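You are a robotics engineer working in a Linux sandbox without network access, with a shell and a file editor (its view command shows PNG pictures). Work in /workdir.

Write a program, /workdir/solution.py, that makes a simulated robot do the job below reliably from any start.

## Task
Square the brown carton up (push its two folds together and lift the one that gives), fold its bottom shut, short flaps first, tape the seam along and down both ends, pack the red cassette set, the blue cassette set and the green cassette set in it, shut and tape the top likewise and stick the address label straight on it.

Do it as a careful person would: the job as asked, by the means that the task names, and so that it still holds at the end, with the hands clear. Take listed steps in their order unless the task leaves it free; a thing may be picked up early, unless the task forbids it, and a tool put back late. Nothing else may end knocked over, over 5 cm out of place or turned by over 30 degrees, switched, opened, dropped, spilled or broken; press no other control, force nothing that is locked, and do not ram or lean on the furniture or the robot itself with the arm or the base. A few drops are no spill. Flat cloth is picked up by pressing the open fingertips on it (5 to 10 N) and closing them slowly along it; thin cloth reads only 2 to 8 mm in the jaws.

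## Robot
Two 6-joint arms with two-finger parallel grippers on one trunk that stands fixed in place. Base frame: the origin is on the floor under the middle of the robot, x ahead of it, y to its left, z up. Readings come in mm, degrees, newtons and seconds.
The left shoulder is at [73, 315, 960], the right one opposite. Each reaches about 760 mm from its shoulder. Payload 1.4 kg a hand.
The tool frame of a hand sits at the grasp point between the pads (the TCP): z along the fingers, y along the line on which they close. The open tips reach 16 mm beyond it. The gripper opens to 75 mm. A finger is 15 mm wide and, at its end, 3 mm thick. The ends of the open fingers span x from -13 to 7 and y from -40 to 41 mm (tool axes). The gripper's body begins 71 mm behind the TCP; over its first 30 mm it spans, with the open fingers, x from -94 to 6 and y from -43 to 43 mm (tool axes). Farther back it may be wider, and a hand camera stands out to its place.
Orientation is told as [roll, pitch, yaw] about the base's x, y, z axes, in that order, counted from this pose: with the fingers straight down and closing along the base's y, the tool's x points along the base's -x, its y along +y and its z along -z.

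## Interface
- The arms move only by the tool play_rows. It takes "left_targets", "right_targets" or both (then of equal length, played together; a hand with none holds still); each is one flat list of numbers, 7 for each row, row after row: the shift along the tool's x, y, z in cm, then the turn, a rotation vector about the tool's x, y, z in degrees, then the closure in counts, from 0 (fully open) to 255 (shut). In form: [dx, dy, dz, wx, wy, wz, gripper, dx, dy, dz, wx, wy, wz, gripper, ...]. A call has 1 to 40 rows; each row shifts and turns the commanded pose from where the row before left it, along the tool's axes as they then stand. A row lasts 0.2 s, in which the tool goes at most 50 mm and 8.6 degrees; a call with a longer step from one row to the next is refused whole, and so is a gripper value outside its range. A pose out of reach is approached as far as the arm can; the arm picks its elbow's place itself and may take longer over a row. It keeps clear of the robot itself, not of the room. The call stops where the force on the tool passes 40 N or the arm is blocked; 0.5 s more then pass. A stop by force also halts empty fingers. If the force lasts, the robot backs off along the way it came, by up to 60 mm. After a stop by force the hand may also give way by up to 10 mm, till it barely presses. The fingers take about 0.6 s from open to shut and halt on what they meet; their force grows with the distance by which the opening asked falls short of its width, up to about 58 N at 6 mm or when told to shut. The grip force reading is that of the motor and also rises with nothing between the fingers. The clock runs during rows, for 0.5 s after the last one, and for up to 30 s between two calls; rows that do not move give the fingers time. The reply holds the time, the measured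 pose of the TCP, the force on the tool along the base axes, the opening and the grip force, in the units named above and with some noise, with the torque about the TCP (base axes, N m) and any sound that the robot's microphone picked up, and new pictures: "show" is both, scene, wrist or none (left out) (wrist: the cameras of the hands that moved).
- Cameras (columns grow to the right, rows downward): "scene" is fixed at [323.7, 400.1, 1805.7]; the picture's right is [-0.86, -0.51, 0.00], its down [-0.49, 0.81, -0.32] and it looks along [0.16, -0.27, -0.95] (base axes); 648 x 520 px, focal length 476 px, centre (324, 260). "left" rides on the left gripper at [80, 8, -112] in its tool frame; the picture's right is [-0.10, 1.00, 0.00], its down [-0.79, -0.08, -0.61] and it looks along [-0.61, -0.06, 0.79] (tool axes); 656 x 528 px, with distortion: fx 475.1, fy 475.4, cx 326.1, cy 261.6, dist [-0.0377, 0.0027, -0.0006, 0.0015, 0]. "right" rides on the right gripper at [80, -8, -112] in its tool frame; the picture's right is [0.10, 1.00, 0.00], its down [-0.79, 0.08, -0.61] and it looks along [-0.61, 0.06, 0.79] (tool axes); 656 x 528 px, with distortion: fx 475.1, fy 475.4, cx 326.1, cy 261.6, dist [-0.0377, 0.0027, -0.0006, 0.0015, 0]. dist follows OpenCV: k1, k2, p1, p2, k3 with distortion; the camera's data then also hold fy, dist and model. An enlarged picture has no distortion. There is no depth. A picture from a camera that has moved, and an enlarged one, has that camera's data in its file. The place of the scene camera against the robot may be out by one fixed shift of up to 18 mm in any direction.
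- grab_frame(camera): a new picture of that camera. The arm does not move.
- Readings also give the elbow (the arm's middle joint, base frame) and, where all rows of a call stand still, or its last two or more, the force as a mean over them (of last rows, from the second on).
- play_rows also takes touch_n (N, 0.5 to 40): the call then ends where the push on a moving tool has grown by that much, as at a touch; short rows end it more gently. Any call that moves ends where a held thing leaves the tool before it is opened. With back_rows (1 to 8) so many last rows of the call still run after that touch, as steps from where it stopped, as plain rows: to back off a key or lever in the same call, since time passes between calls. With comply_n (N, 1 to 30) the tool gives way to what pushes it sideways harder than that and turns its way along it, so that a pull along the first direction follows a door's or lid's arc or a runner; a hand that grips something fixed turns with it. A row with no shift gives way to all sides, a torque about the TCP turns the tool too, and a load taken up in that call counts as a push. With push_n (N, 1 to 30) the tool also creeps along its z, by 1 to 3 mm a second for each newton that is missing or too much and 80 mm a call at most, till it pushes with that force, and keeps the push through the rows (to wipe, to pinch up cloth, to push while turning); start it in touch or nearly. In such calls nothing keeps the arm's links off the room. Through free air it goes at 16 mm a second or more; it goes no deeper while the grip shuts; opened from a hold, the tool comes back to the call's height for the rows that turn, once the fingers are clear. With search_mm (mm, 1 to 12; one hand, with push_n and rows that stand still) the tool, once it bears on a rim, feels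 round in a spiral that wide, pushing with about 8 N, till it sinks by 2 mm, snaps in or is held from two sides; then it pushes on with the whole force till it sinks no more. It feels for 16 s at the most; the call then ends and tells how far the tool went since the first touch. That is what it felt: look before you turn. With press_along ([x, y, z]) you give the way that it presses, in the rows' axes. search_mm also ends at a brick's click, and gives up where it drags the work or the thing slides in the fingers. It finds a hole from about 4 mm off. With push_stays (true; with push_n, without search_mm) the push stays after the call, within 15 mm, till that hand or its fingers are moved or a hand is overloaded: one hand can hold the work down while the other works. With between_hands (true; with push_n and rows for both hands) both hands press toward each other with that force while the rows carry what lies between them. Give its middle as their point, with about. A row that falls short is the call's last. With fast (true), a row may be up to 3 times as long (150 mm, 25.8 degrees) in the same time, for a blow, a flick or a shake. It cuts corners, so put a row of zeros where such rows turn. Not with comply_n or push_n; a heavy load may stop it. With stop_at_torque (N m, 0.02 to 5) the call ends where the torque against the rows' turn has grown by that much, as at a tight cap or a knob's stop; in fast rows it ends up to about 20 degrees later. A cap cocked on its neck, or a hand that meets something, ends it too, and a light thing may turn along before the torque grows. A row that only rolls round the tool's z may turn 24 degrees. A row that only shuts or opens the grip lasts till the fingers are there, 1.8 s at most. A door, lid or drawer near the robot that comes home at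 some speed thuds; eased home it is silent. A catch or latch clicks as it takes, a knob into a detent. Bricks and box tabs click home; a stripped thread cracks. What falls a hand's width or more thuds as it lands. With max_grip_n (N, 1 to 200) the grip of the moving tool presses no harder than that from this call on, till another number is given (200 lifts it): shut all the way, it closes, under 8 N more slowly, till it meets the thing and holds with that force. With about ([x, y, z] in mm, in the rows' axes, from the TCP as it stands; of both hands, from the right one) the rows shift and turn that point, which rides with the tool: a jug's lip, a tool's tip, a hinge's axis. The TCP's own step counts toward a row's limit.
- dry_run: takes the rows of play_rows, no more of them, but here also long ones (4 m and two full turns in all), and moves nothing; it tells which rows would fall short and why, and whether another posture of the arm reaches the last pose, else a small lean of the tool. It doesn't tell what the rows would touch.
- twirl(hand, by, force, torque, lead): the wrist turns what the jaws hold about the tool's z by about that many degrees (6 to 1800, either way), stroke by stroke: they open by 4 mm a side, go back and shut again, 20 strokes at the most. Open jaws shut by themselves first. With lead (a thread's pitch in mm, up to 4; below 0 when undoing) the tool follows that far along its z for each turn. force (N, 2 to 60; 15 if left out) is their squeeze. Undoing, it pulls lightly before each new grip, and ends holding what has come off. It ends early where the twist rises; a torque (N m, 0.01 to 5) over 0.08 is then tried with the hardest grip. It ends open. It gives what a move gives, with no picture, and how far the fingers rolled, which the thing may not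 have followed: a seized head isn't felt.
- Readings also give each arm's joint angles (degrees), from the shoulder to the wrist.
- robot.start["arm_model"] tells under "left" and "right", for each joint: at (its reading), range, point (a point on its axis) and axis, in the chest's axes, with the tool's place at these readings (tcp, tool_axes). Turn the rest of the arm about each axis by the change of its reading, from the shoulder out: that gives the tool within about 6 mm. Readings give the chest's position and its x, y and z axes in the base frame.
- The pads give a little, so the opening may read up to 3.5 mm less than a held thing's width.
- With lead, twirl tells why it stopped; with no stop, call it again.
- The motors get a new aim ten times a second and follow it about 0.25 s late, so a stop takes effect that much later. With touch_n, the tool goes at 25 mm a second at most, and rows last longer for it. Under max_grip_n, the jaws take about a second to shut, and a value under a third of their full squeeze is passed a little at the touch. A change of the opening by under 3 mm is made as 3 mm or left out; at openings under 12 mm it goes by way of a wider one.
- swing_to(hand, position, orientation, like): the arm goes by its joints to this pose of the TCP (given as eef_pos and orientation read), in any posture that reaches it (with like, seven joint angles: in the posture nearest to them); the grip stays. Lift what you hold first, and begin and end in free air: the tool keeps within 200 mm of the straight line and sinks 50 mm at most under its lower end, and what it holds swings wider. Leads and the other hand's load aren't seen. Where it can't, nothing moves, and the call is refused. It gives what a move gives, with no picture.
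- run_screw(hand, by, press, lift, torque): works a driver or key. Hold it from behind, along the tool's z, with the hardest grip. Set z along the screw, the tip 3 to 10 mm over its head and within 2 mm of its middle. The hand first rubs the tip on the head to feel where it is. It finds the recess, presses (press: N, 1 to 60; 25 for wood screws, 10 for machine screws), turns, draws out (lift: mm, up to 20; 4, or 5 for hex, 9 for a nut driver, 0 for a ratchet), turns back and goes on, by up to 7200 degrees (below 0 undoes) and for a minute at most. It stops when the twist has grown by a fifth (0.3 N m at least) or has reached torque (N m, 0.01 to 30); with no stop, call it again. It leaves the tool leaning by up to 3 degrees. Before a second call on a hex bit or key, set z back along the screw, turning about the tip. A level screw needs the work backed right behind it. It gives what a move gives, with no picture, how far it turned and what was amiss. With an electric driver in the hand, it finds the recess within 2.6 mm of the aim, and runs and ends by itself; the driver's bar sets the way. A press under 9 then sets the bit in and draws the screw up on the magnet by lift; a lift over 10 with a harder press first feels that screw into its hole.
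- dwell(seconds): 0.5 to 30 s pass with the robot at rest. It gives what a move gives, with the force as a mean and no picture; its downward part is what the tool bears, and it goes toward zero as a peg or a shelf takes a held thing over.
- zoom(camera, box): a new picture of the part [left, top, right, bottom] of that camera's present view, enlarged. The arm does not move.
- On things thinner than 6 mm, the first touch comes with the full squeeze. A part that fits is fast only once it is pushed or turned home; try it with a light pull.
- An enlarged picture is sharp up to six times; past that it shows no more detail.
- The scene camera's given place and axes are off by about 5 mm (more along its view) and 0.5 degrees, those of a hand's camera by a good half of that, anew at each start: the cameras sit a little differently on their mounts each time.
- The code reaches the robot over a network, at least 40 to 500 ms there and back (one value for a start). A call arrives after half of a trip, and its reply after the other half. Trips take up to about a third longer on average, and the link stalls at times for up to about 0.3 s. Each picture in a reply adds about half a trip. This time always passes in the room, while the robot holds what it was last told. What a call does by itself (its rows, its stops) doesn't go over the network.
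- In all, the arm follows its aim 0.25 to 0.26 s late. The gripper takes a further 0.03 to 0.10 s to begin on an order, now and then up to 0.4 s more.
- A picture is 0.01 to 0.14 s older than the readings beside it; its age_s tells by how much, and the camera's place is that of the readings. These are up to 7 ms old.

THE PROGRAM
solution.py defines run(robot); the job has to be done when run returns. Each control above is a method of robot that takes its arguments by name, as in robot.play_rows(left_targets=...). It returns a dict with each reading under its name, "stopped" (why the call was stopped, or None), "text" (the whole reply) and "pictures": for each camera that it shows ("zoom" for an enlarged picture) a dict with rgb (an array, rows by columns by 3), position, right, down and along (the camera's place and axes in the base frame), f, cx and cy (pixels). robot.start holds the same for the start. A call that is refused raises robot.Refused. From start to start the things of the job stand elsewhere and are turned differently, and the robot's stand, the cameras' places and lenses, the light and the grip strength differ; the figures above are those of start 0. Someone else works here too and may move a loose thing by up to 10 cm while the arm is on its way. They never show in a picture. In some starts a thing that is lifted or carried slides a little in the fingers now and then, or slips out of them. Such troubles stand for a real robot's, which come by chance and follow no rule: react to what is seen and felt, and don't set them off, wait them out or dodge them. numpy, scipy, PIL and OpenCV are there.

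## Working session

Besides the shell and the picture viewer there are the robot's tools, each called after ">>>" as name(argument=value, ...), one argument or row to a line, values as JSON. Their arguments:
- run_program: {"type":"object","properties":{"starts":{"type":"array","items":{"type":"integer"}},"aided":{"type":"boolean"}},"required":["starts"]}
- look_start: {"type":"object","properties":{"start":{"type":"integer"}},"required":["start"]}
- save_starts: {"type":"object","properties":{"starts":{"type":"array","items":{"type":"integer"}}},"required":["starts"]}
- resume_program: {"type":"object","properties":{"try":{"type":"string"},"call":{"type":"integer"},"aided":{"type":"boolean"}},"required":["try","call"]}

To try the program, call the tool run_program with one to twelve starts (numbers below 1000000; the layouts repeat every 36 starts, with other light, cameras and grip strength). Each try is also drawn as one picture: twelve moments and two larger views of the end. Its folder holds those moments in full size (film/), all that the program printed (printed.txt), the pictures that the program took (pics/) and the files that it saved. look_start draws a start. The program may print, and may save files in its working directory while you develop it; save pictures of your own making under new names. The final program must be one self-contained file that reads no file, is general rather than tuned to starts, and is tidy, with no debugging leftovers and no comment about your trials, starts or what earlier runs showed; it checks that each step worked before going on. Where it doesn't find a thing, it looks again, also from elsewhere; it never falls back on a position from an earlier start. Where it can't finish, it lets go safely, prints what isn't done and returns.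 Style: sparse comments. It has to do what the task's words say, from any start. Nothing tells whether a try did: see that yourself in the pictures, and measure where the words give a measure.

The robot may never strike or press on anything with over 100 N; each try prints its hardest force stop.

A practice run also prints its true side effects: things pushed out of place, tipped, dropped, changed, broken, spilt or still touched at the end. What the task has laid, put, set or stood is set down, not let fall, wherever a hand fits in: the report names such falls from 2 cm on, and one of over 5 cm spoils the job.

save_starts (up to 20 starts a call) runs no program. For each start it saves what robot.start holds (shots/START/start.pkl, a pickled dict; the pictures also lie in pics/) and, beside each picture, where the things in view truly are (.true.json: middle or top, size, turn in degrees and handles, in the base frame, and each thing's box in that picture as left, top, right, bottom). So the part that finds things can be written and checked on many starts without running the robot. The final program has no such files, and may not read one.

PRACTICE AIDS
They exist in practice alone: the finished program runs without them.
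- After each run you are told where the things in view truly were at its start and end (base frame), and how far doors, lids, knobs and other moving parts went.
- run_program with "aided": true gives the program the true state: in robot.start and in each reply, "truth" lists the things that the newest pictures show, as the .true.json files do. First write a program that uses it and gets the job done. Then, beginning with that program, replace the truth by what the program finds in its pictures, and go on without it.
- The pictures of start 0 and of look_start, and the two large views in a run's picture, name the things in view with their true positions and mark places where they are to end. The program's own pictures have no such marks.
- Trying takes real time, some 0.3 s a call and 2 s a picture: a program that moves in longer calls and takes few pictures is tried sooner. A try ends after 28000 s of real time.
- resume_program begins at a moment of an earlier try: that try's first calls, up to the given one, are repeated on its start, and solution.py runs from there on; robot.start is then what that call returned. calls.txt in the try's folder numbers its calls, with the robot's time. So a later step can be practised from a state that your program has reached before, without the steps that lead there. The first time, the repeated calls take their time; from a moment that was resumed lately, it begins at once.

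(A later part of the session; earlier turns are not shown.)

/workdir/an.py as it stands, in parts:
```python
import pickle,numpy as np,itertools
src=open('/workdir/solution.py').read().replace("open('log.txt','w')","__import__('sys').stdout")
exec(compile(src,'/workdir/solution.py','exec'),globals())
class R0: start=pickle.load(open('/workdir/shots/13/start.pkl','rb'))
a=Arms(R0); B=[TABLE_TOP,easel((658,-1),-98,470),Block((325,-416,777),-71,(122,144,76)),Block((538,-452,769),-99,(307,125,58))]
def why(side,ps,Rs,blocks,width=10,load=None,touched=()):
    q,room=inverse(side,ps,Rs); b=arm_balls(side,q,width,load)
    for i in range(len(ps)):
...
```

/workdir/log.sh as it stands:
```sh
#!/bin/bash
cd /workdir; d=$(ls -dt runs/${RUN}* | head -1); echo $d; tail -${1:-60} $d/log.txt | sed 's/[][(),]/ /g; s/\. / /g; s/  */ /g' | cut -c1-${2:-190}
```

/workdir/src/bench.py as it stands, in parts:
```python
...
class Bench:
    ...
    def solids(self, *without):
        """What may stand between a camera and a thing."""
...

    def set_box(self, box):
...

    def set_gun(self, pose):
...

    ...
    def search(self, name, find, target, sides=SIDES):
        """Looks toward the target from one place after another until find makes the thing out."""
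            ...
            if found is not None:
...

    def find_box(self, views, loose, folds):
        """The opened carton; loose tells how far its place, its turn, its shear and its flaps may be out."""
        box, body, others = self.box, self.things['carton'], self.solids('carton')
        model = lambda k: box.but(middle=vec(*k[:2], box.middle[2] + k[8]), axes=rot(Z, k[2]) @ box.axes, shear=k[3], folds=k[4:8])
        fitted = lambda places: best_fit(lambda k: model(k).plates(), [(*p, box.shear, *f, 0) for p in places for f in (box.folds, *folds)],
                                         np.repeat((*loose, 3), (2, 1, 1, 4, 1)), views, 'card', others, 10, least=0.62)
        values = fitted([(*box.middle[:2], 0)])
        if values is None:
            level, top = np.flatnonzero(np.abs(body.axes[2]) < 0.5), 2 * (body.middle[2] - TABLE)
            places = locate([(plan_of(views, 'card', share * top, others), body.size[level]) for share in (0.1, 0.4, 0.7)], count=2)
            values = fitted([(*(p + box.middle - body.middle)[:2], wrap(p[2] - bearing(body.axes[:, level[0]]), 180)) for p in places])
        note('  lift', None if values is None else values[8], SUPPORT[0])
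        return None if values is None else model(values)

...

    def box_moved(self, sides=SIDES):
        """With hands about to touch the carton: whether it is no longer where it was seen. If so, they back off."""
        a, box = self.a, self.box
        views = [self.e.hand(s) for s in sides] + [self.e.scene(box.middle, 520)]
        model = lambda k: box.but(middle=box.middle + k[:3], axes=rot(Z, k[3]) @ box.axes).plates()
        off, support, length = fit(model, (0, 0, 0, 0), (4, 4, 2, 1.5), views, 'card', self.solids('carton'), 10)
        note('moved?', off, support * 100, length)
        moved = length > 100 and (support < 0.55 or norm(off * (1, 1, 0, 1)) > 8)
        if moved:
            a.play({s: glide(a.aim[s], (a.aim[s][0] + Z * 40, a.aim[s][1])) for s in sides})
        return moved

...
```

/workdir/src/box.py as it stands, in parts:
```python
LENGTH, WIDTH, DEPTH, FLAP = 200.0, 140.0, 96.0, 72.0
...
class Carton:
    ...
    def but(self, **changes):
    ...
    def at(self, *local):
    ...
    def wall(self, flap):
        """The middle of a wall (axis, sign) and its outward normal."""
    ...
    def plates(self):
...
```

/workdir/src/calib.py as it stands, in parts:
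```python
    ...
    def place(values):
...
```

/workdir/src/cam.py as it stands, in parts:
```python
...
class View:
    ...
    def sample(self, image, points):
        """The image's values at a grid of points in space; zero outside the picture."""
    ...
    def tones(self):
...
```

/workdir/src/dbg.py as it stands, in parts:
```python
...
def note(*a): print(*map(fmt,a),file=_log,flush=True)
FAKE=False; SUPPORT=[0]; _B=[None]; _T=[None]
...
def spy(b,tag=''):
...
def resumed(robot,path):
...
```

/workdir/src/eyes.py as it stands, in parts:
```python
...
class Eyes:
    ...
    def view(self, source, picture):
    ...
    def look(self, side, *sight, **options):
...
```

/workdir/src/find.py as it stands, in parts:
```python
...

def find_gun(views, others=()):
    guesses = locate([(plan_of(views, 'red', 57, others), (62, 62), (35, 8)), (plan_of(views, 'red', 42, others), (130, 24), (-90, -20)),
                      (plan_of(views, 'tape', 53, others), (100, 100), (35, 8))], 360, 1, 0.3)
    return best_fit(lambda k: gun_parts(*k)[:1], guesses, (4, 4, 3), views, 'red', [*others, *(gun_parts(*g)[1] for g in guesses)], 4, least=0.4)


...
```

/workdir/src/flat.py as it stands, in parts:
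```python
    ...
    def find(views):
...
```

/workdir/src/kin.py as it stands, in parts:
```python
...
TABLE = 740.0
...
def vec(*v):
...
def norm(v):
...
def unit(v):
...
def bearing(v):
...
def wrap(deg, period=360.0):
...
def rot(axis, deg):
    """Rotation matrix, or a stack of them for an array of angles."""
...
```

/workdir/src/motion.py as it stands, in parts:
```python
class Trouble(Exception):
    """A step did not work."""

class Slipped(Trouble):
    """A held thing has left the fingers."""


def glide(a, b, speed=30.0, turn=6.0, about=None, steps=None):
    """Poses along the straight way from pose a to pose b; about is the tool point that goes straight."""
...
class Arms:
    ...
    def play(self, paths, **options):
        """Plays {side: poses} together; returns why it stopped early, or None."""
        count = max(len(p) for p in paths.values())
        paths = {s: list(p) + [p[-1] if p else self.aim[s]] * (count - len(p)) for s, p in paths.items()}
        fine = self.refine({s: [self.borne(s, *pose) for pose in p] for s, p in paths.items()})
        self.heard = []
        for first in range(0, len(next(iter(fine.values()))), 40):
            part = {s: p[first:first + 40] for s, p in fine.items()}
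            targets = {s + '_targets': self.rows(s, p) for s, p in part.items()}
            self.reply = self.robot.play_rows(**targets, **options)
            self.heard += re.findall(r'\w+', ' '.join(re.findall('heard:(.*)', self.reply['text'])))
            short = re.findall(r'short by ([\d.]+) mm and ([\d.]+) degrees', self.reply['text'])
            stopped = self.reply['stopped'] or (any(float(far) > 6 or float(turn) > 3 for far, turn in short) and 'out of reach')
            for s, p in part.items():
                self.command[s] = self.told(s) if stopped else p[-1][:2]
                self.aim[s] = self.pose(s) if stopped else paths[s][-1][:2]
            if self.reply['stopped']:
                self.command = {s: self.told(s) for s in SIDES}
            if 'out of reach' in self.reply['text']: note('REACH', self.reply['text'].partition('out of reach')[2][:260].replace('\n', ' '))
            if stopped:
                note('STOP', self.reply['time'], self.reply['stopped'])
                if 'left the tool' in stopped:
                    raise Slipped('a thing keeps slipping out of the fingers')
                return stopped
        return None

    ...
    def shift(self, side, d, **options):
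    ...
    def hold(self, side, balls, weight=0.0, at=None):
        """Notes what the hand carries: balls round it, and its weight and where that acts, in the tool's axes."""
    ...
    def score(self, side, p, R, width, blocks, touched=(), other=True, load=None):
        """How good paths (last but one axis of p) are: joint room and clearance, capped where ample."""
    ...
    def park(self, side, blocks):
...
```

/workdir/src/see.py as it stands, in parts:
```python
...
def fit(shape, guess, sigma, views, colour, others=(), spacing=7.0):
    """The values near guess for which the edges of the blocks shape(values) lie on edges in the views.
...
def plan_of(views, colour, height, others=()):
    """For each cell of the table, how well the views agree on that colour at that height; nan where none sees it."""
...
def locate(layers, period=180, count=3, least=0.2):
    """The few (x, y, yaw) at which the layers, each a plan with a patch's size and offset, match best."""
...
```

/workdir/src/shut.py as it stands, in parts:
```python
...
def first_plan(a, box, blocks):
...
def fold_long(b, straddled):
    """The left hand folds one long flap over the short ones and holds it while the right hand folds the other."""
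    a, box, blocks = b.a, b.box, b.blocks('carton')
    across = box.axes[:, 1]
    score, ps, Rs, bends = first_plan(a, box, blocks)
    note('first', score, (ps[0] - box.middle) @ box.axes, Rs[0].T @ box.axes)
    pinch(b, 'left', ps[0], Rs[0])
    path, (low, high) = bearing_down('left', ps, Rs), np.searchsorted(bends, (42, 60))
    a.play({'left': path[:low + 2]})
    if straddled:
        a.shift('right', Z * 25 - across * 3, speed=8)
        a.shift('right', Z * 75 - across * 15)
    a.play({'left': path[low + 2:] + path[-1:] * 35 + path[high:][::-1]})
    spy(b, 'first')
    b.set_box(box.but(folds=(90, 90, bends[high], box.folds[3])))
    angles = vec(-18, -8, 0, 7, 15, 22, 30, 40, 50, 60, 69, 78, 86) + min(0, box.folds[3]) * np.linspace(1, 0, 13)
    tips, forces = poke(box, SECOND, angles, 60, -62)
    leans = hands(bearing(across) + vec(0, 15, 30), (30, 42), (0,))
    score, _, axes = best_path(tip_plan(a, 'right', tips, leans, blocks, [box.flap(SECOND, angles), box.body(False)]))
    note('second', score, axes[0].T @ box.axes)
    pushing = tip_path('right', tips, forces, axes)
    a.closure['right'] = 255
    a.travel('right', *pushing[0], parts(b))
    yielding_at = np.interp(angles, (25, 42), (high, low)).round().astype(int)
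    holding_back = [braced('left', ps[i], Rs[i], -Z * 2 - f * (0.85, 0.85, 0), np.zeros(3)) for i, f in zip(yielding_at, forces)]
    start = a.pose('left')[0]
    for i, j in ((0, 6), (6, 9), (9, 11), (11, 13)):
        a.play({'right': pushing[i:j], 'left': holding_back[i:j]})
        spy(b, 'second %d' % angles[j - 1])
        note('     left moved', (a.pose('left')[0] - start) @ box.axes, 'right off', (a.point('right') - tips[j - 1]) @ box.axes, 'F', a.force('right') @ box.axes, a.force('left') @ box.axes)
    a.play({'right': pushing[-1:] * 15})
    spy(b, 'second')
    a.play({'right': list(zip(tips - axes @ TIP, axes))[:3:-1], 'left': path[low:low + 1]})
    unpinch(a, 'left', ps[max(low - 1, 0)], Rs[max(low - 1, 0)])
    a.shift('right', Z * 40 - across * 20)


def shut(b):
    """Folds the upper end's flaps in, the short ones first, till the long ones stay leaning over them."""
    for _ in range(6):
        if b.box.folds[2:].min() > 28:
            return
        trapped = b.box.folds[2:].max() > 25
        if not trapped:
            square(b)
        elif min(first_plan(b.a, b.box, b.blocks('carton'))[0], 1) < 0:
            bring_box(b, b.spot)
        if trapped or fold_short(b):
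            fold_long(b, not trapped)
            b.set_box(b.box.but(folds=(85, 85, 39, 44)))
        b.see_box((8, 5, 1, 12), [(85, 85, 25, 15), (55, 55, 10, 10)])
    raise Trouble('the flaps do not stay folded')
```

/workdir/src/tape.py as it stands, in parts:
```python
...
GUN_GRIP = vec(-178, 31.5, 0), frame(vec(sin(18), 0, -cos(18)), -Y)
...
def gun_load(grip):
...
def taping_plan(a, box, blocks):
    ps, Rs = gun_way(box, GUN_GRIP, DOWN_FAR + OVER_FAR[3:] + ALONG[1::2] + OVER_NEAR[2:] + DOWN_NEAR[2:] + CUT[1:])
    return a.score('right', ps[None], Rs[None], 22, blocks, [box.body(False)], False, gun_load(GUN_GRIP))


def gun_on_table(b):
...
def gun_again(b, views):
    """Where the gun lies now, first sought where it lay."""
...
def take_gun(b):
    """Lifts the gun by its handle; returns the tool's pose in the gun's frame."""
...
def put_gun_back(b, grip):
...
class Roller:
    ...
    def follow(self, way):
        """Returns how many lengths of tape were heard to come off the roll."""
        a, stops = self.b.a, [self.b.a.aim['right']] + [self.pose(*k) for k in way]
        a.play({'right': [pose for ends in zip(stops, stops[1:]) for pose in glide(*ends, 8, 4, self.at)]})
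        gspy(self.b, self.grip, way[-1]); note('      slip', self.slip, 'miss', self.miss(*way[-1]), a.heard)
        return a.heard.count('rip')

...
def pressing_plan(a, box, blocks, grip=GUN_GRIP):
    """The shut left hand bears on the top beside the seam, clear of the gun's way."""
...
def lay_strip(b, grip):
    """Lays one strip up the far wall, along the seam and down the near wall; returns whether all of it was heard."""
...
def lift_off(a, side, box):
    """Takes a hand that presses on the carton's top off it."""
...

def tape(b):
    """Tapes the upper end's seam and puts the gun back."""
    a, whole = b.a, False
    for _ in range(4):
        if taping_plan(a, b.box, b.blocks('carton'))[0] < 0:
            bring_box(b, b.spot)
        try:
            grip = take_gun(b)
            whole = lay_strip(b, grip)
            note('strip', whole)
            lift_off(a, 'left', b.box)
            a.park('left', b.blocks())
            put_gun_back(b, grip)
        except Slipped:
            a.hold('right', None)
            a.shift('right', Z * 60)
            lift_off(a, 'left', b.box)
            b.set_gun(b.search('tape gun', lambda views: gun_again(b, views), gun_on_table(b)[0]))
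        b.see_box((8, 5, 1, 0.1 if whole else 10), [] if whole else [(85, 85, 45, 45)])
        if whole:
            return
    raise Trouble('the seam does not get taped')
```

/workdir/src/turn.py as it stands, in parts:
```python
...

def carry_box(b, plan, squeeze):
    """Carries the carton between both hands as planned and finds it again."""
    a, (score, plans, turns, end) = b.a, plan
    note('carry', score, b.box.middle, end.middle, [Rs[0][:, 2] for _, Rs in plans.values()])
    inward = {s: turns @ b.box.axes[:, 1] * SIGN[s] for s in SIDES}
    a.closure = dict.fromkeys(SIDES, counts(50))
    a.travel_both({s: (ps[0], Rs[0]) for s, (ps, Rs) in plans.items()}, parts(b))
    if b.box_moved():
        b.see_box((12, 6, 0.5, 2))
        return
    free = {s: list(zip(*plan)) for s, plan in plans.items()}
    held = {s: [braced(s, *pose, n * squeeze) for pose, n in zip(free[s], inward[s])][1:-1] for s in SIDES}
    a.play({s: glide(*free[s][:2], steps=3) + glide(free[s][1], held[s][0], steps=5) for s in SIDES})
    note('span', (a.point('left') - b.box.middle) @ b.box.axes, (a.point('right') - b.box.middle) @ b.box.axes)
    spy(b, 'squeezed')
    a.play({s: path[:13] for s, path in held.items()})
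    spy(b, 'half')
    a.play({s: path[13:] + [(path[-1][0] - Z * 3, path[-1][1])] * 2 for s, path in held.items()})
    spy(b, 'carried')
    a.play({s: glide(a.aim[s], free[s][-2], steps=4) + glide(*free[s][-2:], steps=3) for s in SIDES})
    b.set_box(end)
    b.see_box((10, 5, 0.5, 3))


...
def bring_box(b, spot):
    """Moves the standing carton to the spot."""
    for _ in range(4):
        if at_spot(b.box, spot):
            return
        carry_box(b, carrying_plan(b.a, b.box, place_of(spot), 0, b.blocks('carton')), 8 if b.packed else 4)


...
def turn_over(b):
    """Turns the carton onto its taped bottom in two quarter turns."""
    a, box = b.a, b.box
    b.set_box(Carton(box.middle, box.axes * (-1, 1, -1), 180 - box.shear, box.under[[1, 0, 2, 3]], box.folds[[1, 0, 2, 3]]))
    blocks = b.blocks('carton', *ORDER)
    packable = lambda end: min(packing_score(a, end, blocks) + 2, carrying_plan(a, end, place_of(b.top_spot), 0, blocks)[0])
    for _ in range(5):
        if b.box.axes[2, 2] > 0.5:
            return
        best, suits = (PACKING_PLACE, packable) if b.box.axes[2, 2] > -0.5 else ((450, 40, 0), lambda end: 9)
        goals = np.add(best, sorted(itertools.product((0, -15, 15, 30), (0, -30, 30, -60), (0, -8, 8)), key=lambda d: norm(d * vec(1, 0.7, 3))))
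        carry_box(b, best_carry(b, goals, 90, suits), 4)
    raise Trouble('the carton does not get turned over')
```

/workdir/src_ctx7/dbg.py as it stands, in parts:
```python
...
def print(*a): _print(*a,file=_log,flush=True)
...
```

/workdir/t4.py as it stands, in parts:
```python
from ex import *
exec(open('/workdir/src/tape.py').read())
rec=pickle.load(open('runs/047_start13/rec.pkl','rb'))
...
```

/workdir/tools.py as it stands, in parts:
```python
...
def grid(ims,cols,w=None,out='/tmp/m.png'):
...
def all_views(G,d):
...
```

```bash
cd /workdir && RUN=069 ./log.sh 120 180 | grep -v "^ slip\|left moved"
```

```text
runs/069_start13
right -0 -22.6 40.1 left -60.3 -0.8 42 
 #289 straddled W 87.2 Bb:-1 Lb:102 Rb:100 Ft:1 471.5 -52 859 -40.0 90 l -9 8 -15 1 -1 4 74.9 r -8 3 -2 3 0 3 74.9 
first 4.4 -86.6 73.2 98 -0.34 -0.02 -0.94 -0 1 -0.03 0.94 -0.01 -0.34 
 #300 first W 87.4 Bb:64 Lb:87 Rb:89 472.5 -52 859 -40.0 90 l -1 0 -8 -1 0 0 2.8 r 1 1 2 -1 1 0 74.9 
second 15.0 0 -0.87 -0.5 -1 0 0 -0 0.5 -0.87 
 #303 second 21 W 87.8 Bb:64 Fb:20 Lb:87 Rb:89 Bt:2 476 -49 860.5 -40.0 91 l -6 -13 -8 2 2 3 2.8 r 14 13 9 -5 -6 1 0.0 
 #305 second 49 W 88.0 Bb:48 Fb:21 Lb:87 Rb:88 Bt:4 483.5 -35 860.5 -37.0 91 l -9 -18 -7 4 4 0 2.8 r 17 21 9 -6 -7 3 0.0 
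 #307 second 68 W 88.1 Bb:47 Fb:19 Lb:86 Rb:88 Bt:3 487.5 -29 859 -35.0 90 l -9 -19 -7 4 6 0 2.8 r 20 24 7 -5 -7 4 0.0 
 #309 second 86 W 88.4 Bb:48 Fb:23 Lb:86 Rb:88 Bt:4 489.5 -26 859 -35.0 90 l -9 -18 -6 4 6 0 2.8 r 18 22 2 -6 -8 12 0.0 
 #311 second W 88.5 Bb:48 Fb:23 Lb:86 Rb:88 Bt:4 490 -26 859 -35.0 90 l -9 -18 -6 4 5 1 2.8 r 18 22 2 -6 -7 12 0.0 
 lift 2.6 86.4
 seen 455.2 -51.3 859 -50.7 88.7 88.8 89.7 40 19.4 | W 88.4 Bb:40 Fb:10 Lb:84 Rb:87 Ft:-1 465.5 -46.5 859 -50.0 90 
first 5.3 -86.4 36 90.9 -0.34 0.6 -0.72 -0 0.77 0.64 0.94 0.22 -0.26 
 #330 first W 88.1 Bb:62 Fb:10 Lb:87 Rb:89 Bt:1 464 -48 859 -50.0 90 l -1 1 -8 -2 0 0 2.8 r 0 0 0 1 0 0 0.0 
second 15.0 0 -0.87 -0.5 -1 0 0 -0 0.5 -0.87 
 #333 second 22 W 88.2 Bb:61 Fb:27 Lb:87 Rb:89 Bt:2 464.5 -48 859 -51.0 90 l -6 -8 -9 2 3 1 2.8 r 12 9 6 -4 -3 2 0.0 
 #335 second 50 W 88.6 Bb:45 Fb:49 Lb:88 Rb:88 Bt:2 465.5 -47.5 859 -51.0 90 l -6 -4 -8 1 1 0 2.8 r 4 3 0 -3 -3 4 0.0 
 #337 second 69 W 88.8 Bb:44 Fb:66 Lb:88 Rb:88 Bt:2 464.5 -47.5 859 -51.0 90 l -4 -2 -8 0 1 1 2.8 r -3 -2 -6 0 0 6 0.0 
 #339 second 86 W 88.8 Bb:44 Fb:85 Lb:89 Rb:89 Bt:2 464.5 -47.5 859 -51.0 90 l -2 1 -7 -1 0 0 2.8 r -10 -8 -9 1 0 5 0.0 
 #341 second W 88.8 Bb:44 Fb:85 Lb:89 Rb:89 Bt:2 464.5 -47.5 859 -51.0 90 l -2 1 -7 -1 0 1 2.8 r -10 -7 -9 1 1 5 0.0 
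 lift 1.0 94.3
 seen 454.2 -51.8 859 -51.2 89.6 85 84.4 41.1 49.6 | W 89.1 Bb:41 Fb:47 Lb:87 Rb:87 Bt:2 464.5 -47.5 859 -51.0 90 
== checkpoint 6 call 353 t 510.3 cpu 8.2
>> 7 tape the bottom
gun 524 -459 -99.7 524.9 -460.3 -99.4 
hold 15.0 -0.82 -0 -0.57 0 1 0 0.57 0 -0.82 
moved? 0.2 -0.3 -1.6 -0.3 96.0 1000
 #371 held W 89.4 Bb:90 Fb:90 Lb:90 Rb:90 463 -49 859 -51.0 90 l -17 12 -18 -1 1 17 48.3 r 1 -1 -1 0 -1 -4 22.0 
tips -26.5 2.3 48.2 
seam -0.5 -3.0 0.6
roller -10.5 0.6
 #375 130 -50 80 0 0 roller 128 10 -48 true 127 3 -41 dtilt 0.8 Bb:90 Fb:90 Lb:90 Rb:90 463 -49 859 -51.0 F -1 -1 -4 -3 1 17 22.0
 call 376 heard: rip
 #377 116 -50 80 -5 0 roller 112 10 -50 true 114 1 -44 dtilt 0.1 Bb:90 Fb:90 Lb:90 Rb:90 463 -49 859 -51.0 F 6 -1 -4 -4 1 16 22.0
 #379 116 -50 80 -5 0 roller 112 10 -50 true 114 1 -44 dtilt 0.1 Bb:90 Fb:90 Lb:90 Rb:90 463 -49 859 -51.0 F 6 -0 -3 -5 0 16 22.0
 call 380 heard: rip
 #381 116 -4 80 -5 1.3 roller 102 19 4 true 103 11 10 dtilt 0.1 Bb:90 Fb:90 Lb:90 Rb:90 463 -49 859 -51.0 F 2 -0 -2 -3 1 16 22.0
 #383 98 19 75 0 0 roller 91 8 18 true 88 1 24 dtilt 0.1 Bb:90 Fb:90 Lb:90 Rb:90 463 -49 859 -51.0 F 1 0 -5 -3 -0 16 22.0
 call 384 heard: rip
 #385 98 12 75 0 -6 roller 88 3 5 true 86 -5 12 dtilt 0.2 Bb:90 Fb:90 Lb:90 Rb:90 463 -49 859 -51.0 F 1 0 2 -4 1 16 22.0
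 #387 98 12 75 0 -6 roller 90 10 4 true 87 4 12 dtilt 0.9 Bb:90 Fb:90 Lb:90 Rb:90 463 -49 859 -51.0 F 1 -1 4 -3 0 15 22.0
 call 388 heard: rip
 #389 72 12 72 -1.5 -6 roller 62 11 4 true 61 5 13 dtilt 1.0 Bb:90 Fb:90 Lb:90 Rb:90 463 -49 859 -51.0 F 1 1 2 -4 1 16 22.0
REACH approached as far as the arm can: row 6 row 6: the arm would meet the other arm; short by 4.0 mm and 1.0 degrees right_eef_pos: 489.2 -72.5 1111.8 right_orientation: -53.7 -6
REACH approached as far as the arm can: row 1 row 1: the arm would meet the other arm; short by 22.0 mm and 0.0 degrees right_eef_pos: 489.2 -72.5 1111.8 right_orientation: -53.7 -
STOP 558.0 None
press -1.1 -31.4 63.6 59.2 -0.7 -0.41 -0.58 0 0.82 -0.58 0.71 -0.41 -0.57 
 #395 pressed W 89.5 Bb:90 Fb:90 Lb:90 Rb:90 Bt:1 464 -48.5 859 -51.0 90 l -1 14 -26 0 2 16 0.0 r -13 -4 -30 0 -1 3 22.0 
 call 396 heard: rip rip rip rip
 #397 -70 12 38 -1.5 -6 roller -78 14 9 true -81 6 12 dtilt 0.3 Bb:90 Fb:90 Lb:90 Rb:90 Bt:1 464 -48.5 859 -51.0 F 4 -1 1 -1 1 15 22.0
 call 398 heard: rip
REACH approached as far as the arm can: row 2 row 2: the arm would meet the other arm; short by 5.0 mm and 0.0 degrees right joints allow a turn about the tool's z of: 150.0 -80.0 
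 #399 -93.2 12 35 -1.5 -6 roller -87 15 9 true -90 7 12 dtilt 0.3 Bb:90 Fb:90 Lb:90 Rb:90 Bt:1 464 -48.5 859 -51.0 F 1 -1 1 -1 1 15 22.0
REACH approached as far as the arm can: row 1 row 1: the arm would meet the other arm; short by 3.0 mm and 1.0 degrees right joints allow a turn about the tool's z of: 150.0 -80.0 
 #401 -128 -17 32 0 0 roller -87 15 9 true -90 7 12 dtilt 0.3 Bb:90 Fb:90 Lb:90 Rb:90 Bt:1 464 -48.5 859 -51.0 F 2 -1 2 -1 1 15 22.0
 call 402 heard: rip
 #403 -116 -17 32 5 0 roller -57 3 10 true -63 -6 11 dtilt 0.2 Bb:90 Fb:90 Lb:90 Rb:90 464 -48.5 859 -51.0 F -1 0 1 -1 -0 15 22.0
 call 404 heard: rip
 #405 -116 -17 32 5 0 roller -40 1 10 true -46 -7 12 dtilt 0.3 Bb:90 Fb:90 Lb:90 Rb:90 464 -48.5 859 -51.0 F -1 2 2 -1 0 16 22.0
 #407 -116 -46 32 5 -1.3 roller -33 4 6 true -39 -5 10 dtilt 0.5 Bb:90 Fb:90 Lb:90 Rb:90 464 -48.5 859 -51.0 F -2 0 9 -0 0 15 22.0
 call 408 heard: snap
 #409 -140 90 55 0 0 roller -85 14 93 true -92 4 98 dtilt 0.1 Bb:90 Fb:90 Lb:90 Rb:90 464 -48.5 859 -51.0 F 1 -2 -4 -2 0 15 22.0
strip True
resync left -1.3 -1.1 2.4 -1.3 -1.2 0.2 
resync right -0.1 -18.3 24.2 -10.6 2.6 2.7 
resync right 5.5 3.6 -1.8 1 5.2 3.7 
 lift 0.8 91.0
 seen 452.9 -53.8 859 -51.1 89.3 90 90 90 90 | W 89.4 Bb:90 Fb:90 Lb:90 Rb:90 Ft:2 463.5 -49 859 -51.0 90 
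== checkpoint 7 call 428 t 615.3 cpu 13.4
>> 8 turn it over
best 9
carry 10.4 452.9 -53.8 859 450 40 843.8 0.06 -0.99 -0.14 0.95 0.13 -0.29 
moved? 1.5 2 -0.4 -0.5 68.3 1260
span 2.8 79 -0.9 3.2 -74.6 -1.4 
 #437 squeezed W 89.4 Bb:90 Fb:90 Lb:90 Rb:90 Ft:1 464.5 -48 859 -51.0 90 l -8 -5 1 0 1 1 50.0 r 2 5 2 -2 -1 1 49.7 
 #439 half W 89.4 Bb:90 Fb:90 Lb:90 Rb:90 Bt:1 Ft:1 489.5 -34.5 859 -35.0 90 l -2 -4 1 2 0 -1 50.0 r 1 1 0 -1 0 0 50.0 
 #441 carried W 89.4 Bb:90 Fb:90 Lb:90 Rb:90 Bt:20 Ft:-6 Lt:3 499.5 -8 857 -34.0 91 l -2 -4 0 -1 0 0 50.0 r -10 -23 -62 3 -9 28 49.0 
 lift None 62.0
 lift None 62.0
 lift None 62.0
 lift None 62.0
Traceback most recent call last :
 File "solution.py" line 2358 in run
 note '>>' i name ; step b ; save b i 
 ~~~~^^^
 File "solution.py" line 2203 in turn_over
 carry_box b best_carry b goals 90 suits 4 
 ~~~~~~~~~^^^^^^^^^^^^^^^^^^^^^^^^^^^^^^^^^^^^^^^
 File "solution.py" line 2162 in carry_box
 b.see_box 10 5 0.5 3 
 ~~~~~~~~~^^^^^^^^^^^^^^^^^
 File "solution.py" line 1181 in see_box
 box = self.search 'carton' lambda views: self.find_box views loose folds self.box.middle sides 
 File "solution.py" line 1163 in search
 raise Trouble f'the {name} is not to be seen' 
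<run_path>.Trouble: the carton is not to be seen
```

```bash
cd /workdir && cat > /tmp/r5.py <<'EOF'
import sys; sys.path.insert(0,'/workdir')
from an import *
import tools
def contrast(view, points, across):
    rows = points[:, None] + np.outer((-50,-42,-34,-14,0,14,34,42,50), across)
    t = view.sample(view.tones(), rows).reshape(len(points), 3, 3, 3).mean(2)
    free = view.sample(view.free, rows).min(1) > 0.9
    d = t[:, 1] - (t[:, 0] + t[:, 2]) / 2
    return np.where(free, norm(d - d.mean(-1, keepdims=True)), np.nan)
for run,ck in (('068','068_start13/ck_7'),('069','069_start13/ck_7'),('064','064_start13/ck_7')):
  b=resumed(R0,f'/workdir/runs/{ck}.pkl'); box=b.box; call=_T[0].n
  V=[v for v in tools.all_views(globals(),f'/workdir/runs/{run}_start13') if call-15<=v.n<=call]
  for v in V:
    b.e.place(v); dz=5 if run!='069' else 0
    top=np.array([box.at(x,0,49.5+dz) for x in range(-90,91,20)]); wall=np.array([box.at(-103.5,0,49.5+dz-h) for h in (12,22,32,50,70)])
    note(run,v.n,v.source,(contrast(v,top,box.axes[:,1])*100).round(),(contrast(v,wall,box.axes[:,1])*100).round(),'facing',unit(v.p-wall[0])@-box.axes[:,0]*100)
EOF
python3 /tmp/r5.py 2>&1 | cut -c1-170
```

```text
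068 436 right [nan 63. 62. 62. 62. 64. 64. 64. nan nan] [nan nan nan nan nan] facing -23.4
068 437 scene [ 4.  6. 12. 18. 26. 32. 37. 44. 49. 52.] [3. 4. 3. 3. 1.] facing 26.9
068 441 left [nan nan nan nan 61. 63. 64. 63. 67. 67.] [7. 5. 6. 3. 1.] facing 26.1
068 443 right [nan 57. 60. 63. 63. 64. 65. 65. nan 62.] [nan nan nan nan nan] facing -22.1
068 444 scene [nan nan nan nan 29. 36. 41. 44. 48. 54.] [nan nan nan nan nan] facing 26.9
068 448 left [65. 64. 64. 65. nan nan nan nan nan nan] [35. 34. 36.  2.  1.] facing 68.2
068 450 right [63. nan 65. 65. 65. 65. 61. 60. 58. nan] [3. 2. 3. 3. 0.] facing 24.2
068 451 scene [ 5. 10. 18. 23. 27. 36. 41. 45. 50. 51.] [10.  9.  7.  6.  2.] facing 26.9
069 425 left [64. 63. nan nan nan nan 68. 68. 70. 69.] [1. 1. 1. 2. 0.] facing 65.5
069 427 right [nan 61. 64. 62. 63. 62. 64. 64. 63. 62.] [nan nan nan nan nan] facing -33.3
069 428 scene [ 8.  5.  6. 13. 22. 27. 33. 37. 43. 49.] [3. 0. 1. 0. 1.] facing 24.3
064 374 scene [ 9.  6.  5. 10. 17. 25. 29. 36. 41. 47.] [3. 3. 2. 1. 0.] facing 24.5
064 379 left [nan nan nan 67. 64. 67. 69. 70. 71. 72.] [nan nan nan  1.  0.] facing 44.1
064 381 right [48. 54. 59. 59. 64. 63. 64. 67. 66. nan] [23.  8. 10. 22. 16.] facing -5.2
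064 382 scene [ 8.  4.  6. 11. 18. 24. 33. 37. 40. 49.] [5. 3. 2. 1. 2.] facing 24.5
064 386 left [64. 64. 62. 61. nan nan nan nan nan nan] [1. 1. 0. 1. 0.] facing 71.7
064 388 right [65. 65. 66. 67. 66. 64. 60. 59. 60. nan] [1. 1. 1. 1. 1.] facing 37.6
064 389 scene [ 8.  4.  6. 11. 19. 24. 32. 37. 45. 46.] [1. 1. 3. 1. 1.] facing 24.5
```

```bash
cd /workdir && python3 - <<'EOF'
s=open('src/bench.py').read()
i=s.index('    def find_box'); j=s.index('    def box_moved')
s=s[:i]+'''    def find_box(self, views, guesses, loose):
        """The opened carton, in the likeliest of the guessed states, and how far it seems to stand over the table.

        loose tells how far its place, its turn, its shear and its flaps may be out."""
        others, found = self.solids('carton'), []
        for anywhere, guess in itertools.product((False, True), guesses):
            if found and (found[-1][0] > 0.9 or anywhere and guess is guesses[0] and max(f[0] for f in found) > 0.72):
                break
            for box in elsewhere(views, guess, others) if anywhere else [guess]:
                model = lambda k: box.but(middle=box.middle + k[:3], axes=rot(Z, k[3]) @ box.axes, shear=box.shear + k[4], folds=box.folds + k[5:])
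                sigma = np.repeat((loose[0], 3, *loose[1:]), (2, 1, 1, 1, 4))
                k, support, _ = fit(lambda k: model(k).plates(), np.zeros(9), sigma, views, 'card', others, 10)
                found.append((support, model(k * (np.arange(9) != 2)), k[2]))
        support, box, lift = max(found, key=lambda f: f[0])
        note('  lift', lift, [f[0] * 100 for f in found])
        return (box, lift) if support > 0.66 else None

    def see_box(self, loose=(6, 3, 0.5, 3), guesses=()):
        """Finds the carton again, as it was last or as in one of the guesses."""
        box, lift = self.search('carton', lambda views: self.find_box(views, [self.box, *guesses], loose), self.box.middle)
        self.e.shift(-0.6 * lift * Z, [self.e.whole])
        self.set_box(box)
        spy(self, 'seen')
        return box

'''+s[j:]
s=s.replace("moved = length > 100 and (support < 0.55","moved = length > 100 and (support < 0.5")
open('src/bench.py','w').write(s)

s=open('src/find.py').read()
s=s.replace('''def find_gun(''','''def elsewhere(views, box, others):
    """Where on the table an opened carton in that state may be."""
    body = box.body()
    level, top = np.flatnonzero(np.abs(body.axes[2]) < 0.5), 2 * (body.middle[2] - TABLE)
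    for place in locate([(plan_of(views, 'card', share * top, others), body.size[level]) for share in (0.1, 0.4, 0.7)], count=2):
        R = rot(Z, wrap(place[2] - bearing(body.axes[:, level[0]]), 180))
        yield box.but(middle=vec(*place[:2], body.middle[2]) + R @ (box.middle - body.middle), axes=R @ box.axes)


def find_gun(''')
open('src/find.py','w').write(s)

s=open('src/motion.py').read()
s=s.replace('''            stopped = self.reply['stopped'] or (any(float(far) > 6 or float(turn) > 3 for far, turn in short) and 'out of reach')
''','''            amiss = 'would meet' in self.reply['text'] or any(float(far) > 6 or float(turn) > 3 for far, turn in short)
            stopped = self.reply['stopped'] or (amiss and 'out of reach')
''').replace('''class Slipped(Trouble):''','''class Blocked(Trouble):
    """An arm was stopped on its way."""


class Slipped(Trouble):''')
open('src/motion.py','w').write(s)

s=open('src/shut.py').read()
s=s.replace("np.searchsorted(bends, (42, 60))","np.searchsorted(bends, (42, 66))")
s=s.replace("angles = vec(-18, -8, 0, 7, 15, 22, 30, 40, 50, 60, 69, 78, 86) + min(0, box.folds[3]) * np.linspace(1, 0, 13)",
            "angles = vec(-18, -8, 0, 7, 15, 22, 27, 32, 36, 41, 46, 52, 60, 69, 78, 86) + min(0, box.folds[3]) * np.linspace(1, 0, 16)")
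s=s.replace("np.interp(angles, (25, 42), (high, low))","np.interp(angles, (31, 51), (high, low))")
s=s.replace("((0, 6), (6, 9), (9, 11), (11, 13))","((0, 8), (8, 12), (12, 16))")
s=s.replace("[:3:-1], 'left': path[low:low + 1]})","[:3:-1], 'left': holding_back[:-4:-1] + path[low:low + 1]})")
s=s.replace("b.see_box((8, 5, 1, 12), [(85, 85, 25, 15), (55, 55, 10, 10)])","b.see_box((8, 5, 1, 12), [b.box.but(folds=f) for f in ((85, 85, 35, 10), (55, 55, 10, 10))])")
s=s.replace("elif min(first_plan(b.a, b.box, b.blocks('carton'))[0], 1) < 0:","elif first_plan(b.a, b.box, b.blocks('carton'))[0] < 0:")
open('src/shut.py','w').write(s)

s=open('src/tape.py').read()
s=s.replace('''        a.play({'right': [pose for ends in zip(stops, stops[1:]) for pose in glide(*ends, 8, 4, self.at)]})
''','''        if a.play({'right': [pose for ends in zip(stops, stops[1:]) for pose in glide(*ends, 8, 4, self.at)]}):
            raise Blocked('the tape gun is held up')
''')
s=s.replace('''    return a.score('right', ps[None], Rs[None], 22, blocks, [box.body(False)], False, gun_load(GUN_GRIP))
''','''    return a.score('right', ps[None], Rs[None], 22, blocks, [box.body(False)], False, gun_load(GUN_GRIP))
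''')
i=s.index('def tape(b)')
s=s[:i]+'''def near_end_bare(b):
    """Whether the left camera sees bare card where the strip should end."""
    box = b.box
    length, across = box.axes.T[:2]
    points = box.at(-LENGTH / 2 - 3.5, 0, DEPTH / 2) - np.outer((12, 20, 28), Z)
    view = b.e.look('left', points[1], b.blocks(), bearing(length), 40, 330)
    rows = points[:, None] + np.outer((-50, -42, -34, -12, 0, 12, 34, 42, 50), across)
    step = vec(-0.5, 1, -0.5) @ view.sample(view.tones(), rows).reshape(3, 3, 3, 3).mean((0, 2))
    note('near end', norm(step - step.mean()) * 100, unit(points[1] - view.p) @ length * 100)
    return view.sample(view.free, rows).min() > 0.9 and unit(points[1] - view.p) @ length > 0.5 and norm(step - step.mean()) < 0.05


def tape(b):
    """Tapes the upper end's seam and puts the gun back."""
    a, blocks = b.a, b.blocks('carton')
    for _ in range(4):
        whole = False
        if min(taping_plan(a, b.box, blocks)[0], pressing_plan(a, b.box, blocks)[0]) < 3:
            bring_box(b, b.spot)
        try:
            grip = take_gun(b)
            try:
                whole = lay_strip(b, grip)
            except Blocked:
                a.shift('right', Z * 110)
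            note('strip', whole)
            lift_off(a, 'left', b.box)
            a.park('left', b.blocks())
            put_gun_back(b, grip)
        except Slipped:
            a.hold('right', None)
            a.shift('right', Z * 60)
            lift_off(a, 'left', b.box)
            b.set_gun(b.search('tape gun', lambda views: gun_again(b, views), gun_on_table(b)[0]))
        b.see_box((8, 5, 1, 0.1 if whole else 10), [] if whole else [b.box.but(folds=(85, 85, 45, 45))])
        if whole and (FAKE or not near_end_bare(b)):
            return
    raise Trouble('the seam does not get taped')
'''
open('src/tape.py','w').write(s)

s=open('src/turn.py').read()
s=s.replace("def carry_box(b, plan, squeeze):","def carry_box(b, plan, squeeze=10):").replace(", 8 if b.packed else 4)",")").replace("90, suits), 4)","90, suits))")
s=s.replace('''    b.set_box(end)
    b.see_box((10, 5, 0.5, 3))
''','''    unturned = b.box.but(middle=vec(*end.middle[:2], b.box.middle[2]))
    b.set_box(end)
    b.see_box((10, 5, 0.5, 3), [unturned])
''')
open('src/turn.py','w').write(s)
EOF
./mk3.sh 11 068 7;  OMP_NUM_THREADS=1 timeout 500 python3 fake.py 13 | grep -v "slip \[\|lift 0.0\|moved?" | tail -3 | cut -c1-200
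```

```text
resume /workdir/runs/068_start13/ck_7.pkl 451
strip True

13 ok 47s cpu 959s sim 4 !!
```

>>> resume_program(
  try="068_start13",
  call=451,
  aided=true,
)

```text
start 13: the program ran to its end; ended at 889 s after 128 calls; force stops 0; side effects: none; picture: runs/070_start13/film.png
truly, at the start (base frame, mm): brown carton middle [487.0, 71.0, 742.0], turned -88.0 degrees; cassette set middle [334.0, 405.0, 776.0], turned -81.0 degrees; brown carton inside top [444.0, 70.0, 813.0], turned -88.0 degrees; cassette set middle [346.0, 212.0, 776.0], turned 174.0 degrees; cassette set middle [508.0, 344.0, 776.0], turned -116.0 degrees; address label middle [305.0, -424.0, 815.0], turned -71.0 degrees; brown carton back bottom flap middle [408.0, -72.0, 751.0], turned to 0.0 degrees (shut 90.0, open 0.0); brown carton front bottom flap middle [403.0, 68.0, 742.0], turned to 0.0 degrees (shut 90.0, open 0.0); brown carton left bottom flap middle [406.0, 98.0, 748.0], turned to 0.0 degrees (shut 90.0, open 0.0); brown carton back wall middle [492.0, -68.0, 751.0], turned to 178.0 degrees (shut 90.0, open 0.0); brown carton left wall middle [485.0, 102.0, 748.0], turned to 2.0 degrees (shut 90.0, open 0.0); brown carton back top flap middle [576.0, -65.0, 751.0], turned to 0.0 degrees (shut 90.0, open 0.0); brown carton front top flap middle [570.0, 75.0, 742.0], turned to 0.0 degrees (shut 90.0, open 0.0); brown carton left top flap middle [565.0, 105.0, 748.0], turned to 0.0 degrees (shut 90.0, open 0.0); label feeder middle [330.0, -416.0, 777.0], turned -71.0 degrees
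truly, at the end (base frame, mm): brown carton middle [433.0, -59.0, 859.0], turned 18.0 degrees; cassette set middle [334.0, 405.0, 776.0], turned -81.0 degrees; brown carton inside top [411.0, 10.0, 901.0], turned 18.0 degrees; cassette set middle [352.0, 530.0, 776.0], turned -180.0 degrees; cassette set middle [479.0, 456.0, 776.0], turned -90.0 degrees; address label middle [305.0, -424.0, 815.0], turned -71.0 degrees; brown carton left bottom flap middle [349.0, -10.0, 903.0], turned to 89.8 degrees (shut 90.0, open 0.0); brown carton front bottom flap middle [422.0, -25.0, 907.0], turned to 90.1 degrees (shut 90.0, open 0.0); brown carton back bottom flap middle [401.0, 45.0, 907.0], turned to 90.1 degrees (shut 90.0, open 0.0); brown carton left wall middle [315.0, -21.0, 859.0], turned to 89.2 degrees (shut 90.0, open 0.0); brown carton back wall middle [391.0, 79.0, 859.0], turned to 90.8 degrees (shut 90.0, open 0.0); brown carton right bottom flap middle [475.0, 30.0, 903.0], turned to 89.8 degrees (shut 90.0, open 0.0); brown carton right wall middle [509.0, 41.0, 859.0], turned to 89.2 degrees (shut 90.0, open 0.0); brown carton left top flap middle [315.0, -21.0, 779.0], turned to -0.1 degrees (shut 90.0, open 0.0); brown carton back top flap middle [391.0, 79.0, 775.0], turned to -0.3 degrees (shut 90.0, open 0.0); brown carton front top flap middle [432.0, -58.0, 775.0], turned to 1.3 degrees (shut 90.0, open 0.0)
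truly, parts that move: brown carton back bottom flap turns from 90 (shut) to 0 (open) degrees: 0 at the start, -3 to 90.3 on the way, 90.1 at the end; brown carton front bottom flap turns from 90 (shut) to 0 (open) degrees: 0 at the start, 0 to 90.4 on the way, 90.1 at the end; brown carton left bottom flap turns from 90 (shut) to 0 (open) degrees: 0 at the start, 0 to 103.6 on the way, 89.8 at the end; brown carton back wall turns from 90 (shut) to 0 (open) degrees: 178 at the start, 89.3 to 178 on the way, 90.8 at the end; brown carton left wall turns from 90 (shut) to 0 (open) degrees: 2 at the start, 2 to 90.7 on the way, 89.2 at the end; brown carton back top flap turns from 90 (shut) to 0 (open) degrees: 0 at the start, -6.4 to 7.3 on the way, -0.3 at the end; brown carton front top flap turns from 90 (shut) to 0 (open) degrees: 0 at the start, -5.9 to 11 on the way, 1.3 at the end; brown carton left top flap turns from 90 (shut) to 0 (open) degrees: 0 at the start, -0.1 to 0 on the way, -0.1 at the end
```

```bash
cd /workdir && RUN=070 ./log.sh 120 180 | head -42; RUN=070 python3 - <<'EOF'
import glob,os
fs=sorted(glob.glob('/workdir/runs/070_start13/pics/*'),key=lambda f:int(os.path.basename(f).split('_')[0]))
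print([os.path.basename(f) for f in fs if f.endswith('png')][:24])
EOF
```

```text
runs/070_start13
>> 8 turn it over
best 5.2
carry 5.2 474.5 -59.8 859 450 40 844.8 0.22 -0.96 -0.14 0.92 0.28 -0.29 
REACH approached as far as the arm can: row 17 row 17: joint 4 at its end 1 is at the shoulder ; short by 16.0 mm and 0.0 degrees right joints allow a turn about the tool's z of: 1
STOP 664.4 None
moved? -1 0 4.5 -0.2 77.7 1390
span 3.8 74.9 4.6 1 -72.9 -3.9 
 #460 squeezed W 89.4 Bb:90 Fb:90 Lb:90 Rb:90 Bt:2 485.5 -55 859 -42.0 90 l -18 -7 7 5 6 0 49.7 r 1 20 11 -6 -5 1 49.7 
 #462 half W 89.4 Bb:90 Fb:90 Lb:90 Rb:90 503.5 -18 867.5 -19.0 97 l -10 -13 17 2 8 -2 50.0 r 0 13 12 -4 -8 1 49.7 
 #464 carried W 89.4 Bb:90 Fb:90 Lb:90 Rb:90 503 41.5 859 0.0 90 l 1 -12 8 -1 7 1 49.7 r -1 14 8 0 -7 0 49.7 
 lift 6.0 13.4 13.9 20.1 24.2 85.7 42.0 
 seen 492.7 38.7 859 179.6 91.1 0.8 0.4 3.8 2.7 | W 89.4 Bb:90 Fb:90 Lb:90 Rb:90 502.5 42.5 859 0.0 90 
best 9
carry 15.0 492.7 38.7 859 450 40 844.3 0.77 -0.58 -0.28 0.33 0.9 -0.27 
moved? 1.2 -0.6 -0.2 -0.5 78.9 1610
span 5.5 74.4 -0.5 2.3 -72.3 -2.9 
 #481 squeezed W 89.4 Bb:90 Fb:90 Lb:90 Rb:90 503 42 859 0.0 90 l -9 -13 5 0 6 0 49.7 r -10 10 7 1 -7 -1 49.7 
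 #483 half W 89.4 Bb:90 Fb:90 Lb:90 Rb:90 Ft:1 483 37 859 1.0 90 l 1 -4 5 -1 0 0 49.7 r -3 1 1 -2 0 0 49.7 
 #485 carried W 89.3 Bb:90 Fb:90 Lb:90 Rb:90 Bt:-6 Ft:8 483 28 858.5 1.0 90 l -4 10 -53 -1 18 30 48.6 r -21 -9 -72 5 -16 34 47.9 
 lift 2.7 53.5 91.7 
 seen 463.6 48.1 859 179.6 90.7 0.6 0.6 4.9 3.4 | W 89.3 Bb:90 Fb:90 Lb:90 Rb:90 Ft:1 473.5 52 859 0.0 90 
best 9
carry 15.0 463.6 48.1 859 450 40 843.8 0.39 -0.91 -0.14 0.33 0.9 -0.27 
resync left 0.4 0.7 0.1 -3.4 0.2 2.5 
moved? 0.87 0.21 0.38 -0.14 81.9 1550
span 2.6 74.2 -1.6 2.4 -71.6 -2.6 
 #503 squeezed W 89.3 Bb:90 Fb:90 Lb:90 Rb:90 Ft:1 473 52 859.5 0.0 90 l -4 -3 0 0 6 1 49.7 r -9 9 8 0 -6 1 49.7 
 #505 half W 89.3 Bb:90 Fb:90 Lb:90 Rb:90 Bt:1 Ft:1 442.5 44 859 1.0 90 l 0 0 1 -1 0 1 49.7 r -3 0 -1 -3 -1 0 49.7 
 #507 carried W 89.3 Bb:90 Fb:90 Lb:90 Rb:90 Bt:3 Ft:-1 442.5 47 859 1.0 90 l 0 -4 2 0 10 1 49.7 r -17 -12 -72 2 -10 31 47.9 
 lift 0.4 42.2 95.8 
 seen 418.5 55.2 859 179.7 91.1 0.5 -0.1 4.2 2.9 | W 89.3 Bb:90 Fb:90 Lb:90 Rb:90 Bt:2 Ft:1 427.5 59 859 0.0 90 
best 9
carry 15.0 418.5 55.2 859 450 40 844.4 0.39 -0.91 -0.14 0.33 0.9 -0.27 
moved? 0.4 0.3 1.1 0.1 86.2 1450
span 2.4 74.1 -0.4 1.5 -72.1 -3.8 
 #524 squeezed W 89.3 Bb:90 Fb:90 Lb:90 Rb:90 Bt:1 Ft:1 427.5 59 859 0.0 90 l -4 -2 1 0 6 1 49.7 r -10 9 8 0 -6 -2 50.0 
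 #526 half W 89.2 Bb:90 Fb:90 Lb:90 Rb:90 Bt:1 Ft:1 408.5 47.5 859 0.0 90 l 1 0 0 -1 -1 0 49.7 r -3 0 -1 -2 0 0 49.7 
 #528 carried W 89.2 Bb:90 Fb:90 Lb:90 Rb:90 Bt:2 Ft:2 408 46 859 1.0 90 l -1 -4 2 -2 11 0 49.7 r -7 -11 -72 -1 -10 30 47.9 
 lift 2.3 37.4 31.6 31.8 34.9 38.8 34.0 
 lift -0.3 34.5 30.4 30.7 27.8 12.7 39.6 
 lift 3.9 37.2 22.7 18.1 26.3 19.1 22.9 
['506_zoom.png', '510_left.png', '512_right.png', '513_zoom.png', '515_zoom.png', '517_zoom.png', '519_zoom.png', '525_left.png', '527_right.png', '528_zoom.png', '532_left.png', '534_right.png', '535_zoom.png', '537_zoom.png', '539_zoom.png', '541_zoom.png', '547_left.png', '549_right.png', '550_zoom.png', '555_left.png', '557_right.png', '558_zoom.png', '560_zoom.png', '562_zoom.png']
```

```bash
cd /workdir && python3 - <<'EOF'
from tools import *
ims=[]
for n in (515,517,519,537,539,541):
    im=np.array(Image.open(f'runs/070_start13/pics/{n}_zoom.png').convert('RGB')); im=(255*(im/255.)**.7).astype(np.uint8); cv2.putText(im,str(n),(4,22),0,.8,(255,255,0),2); ims.append(im)
grid(ims,3,600)
EOF
```

```text
(no output)
```

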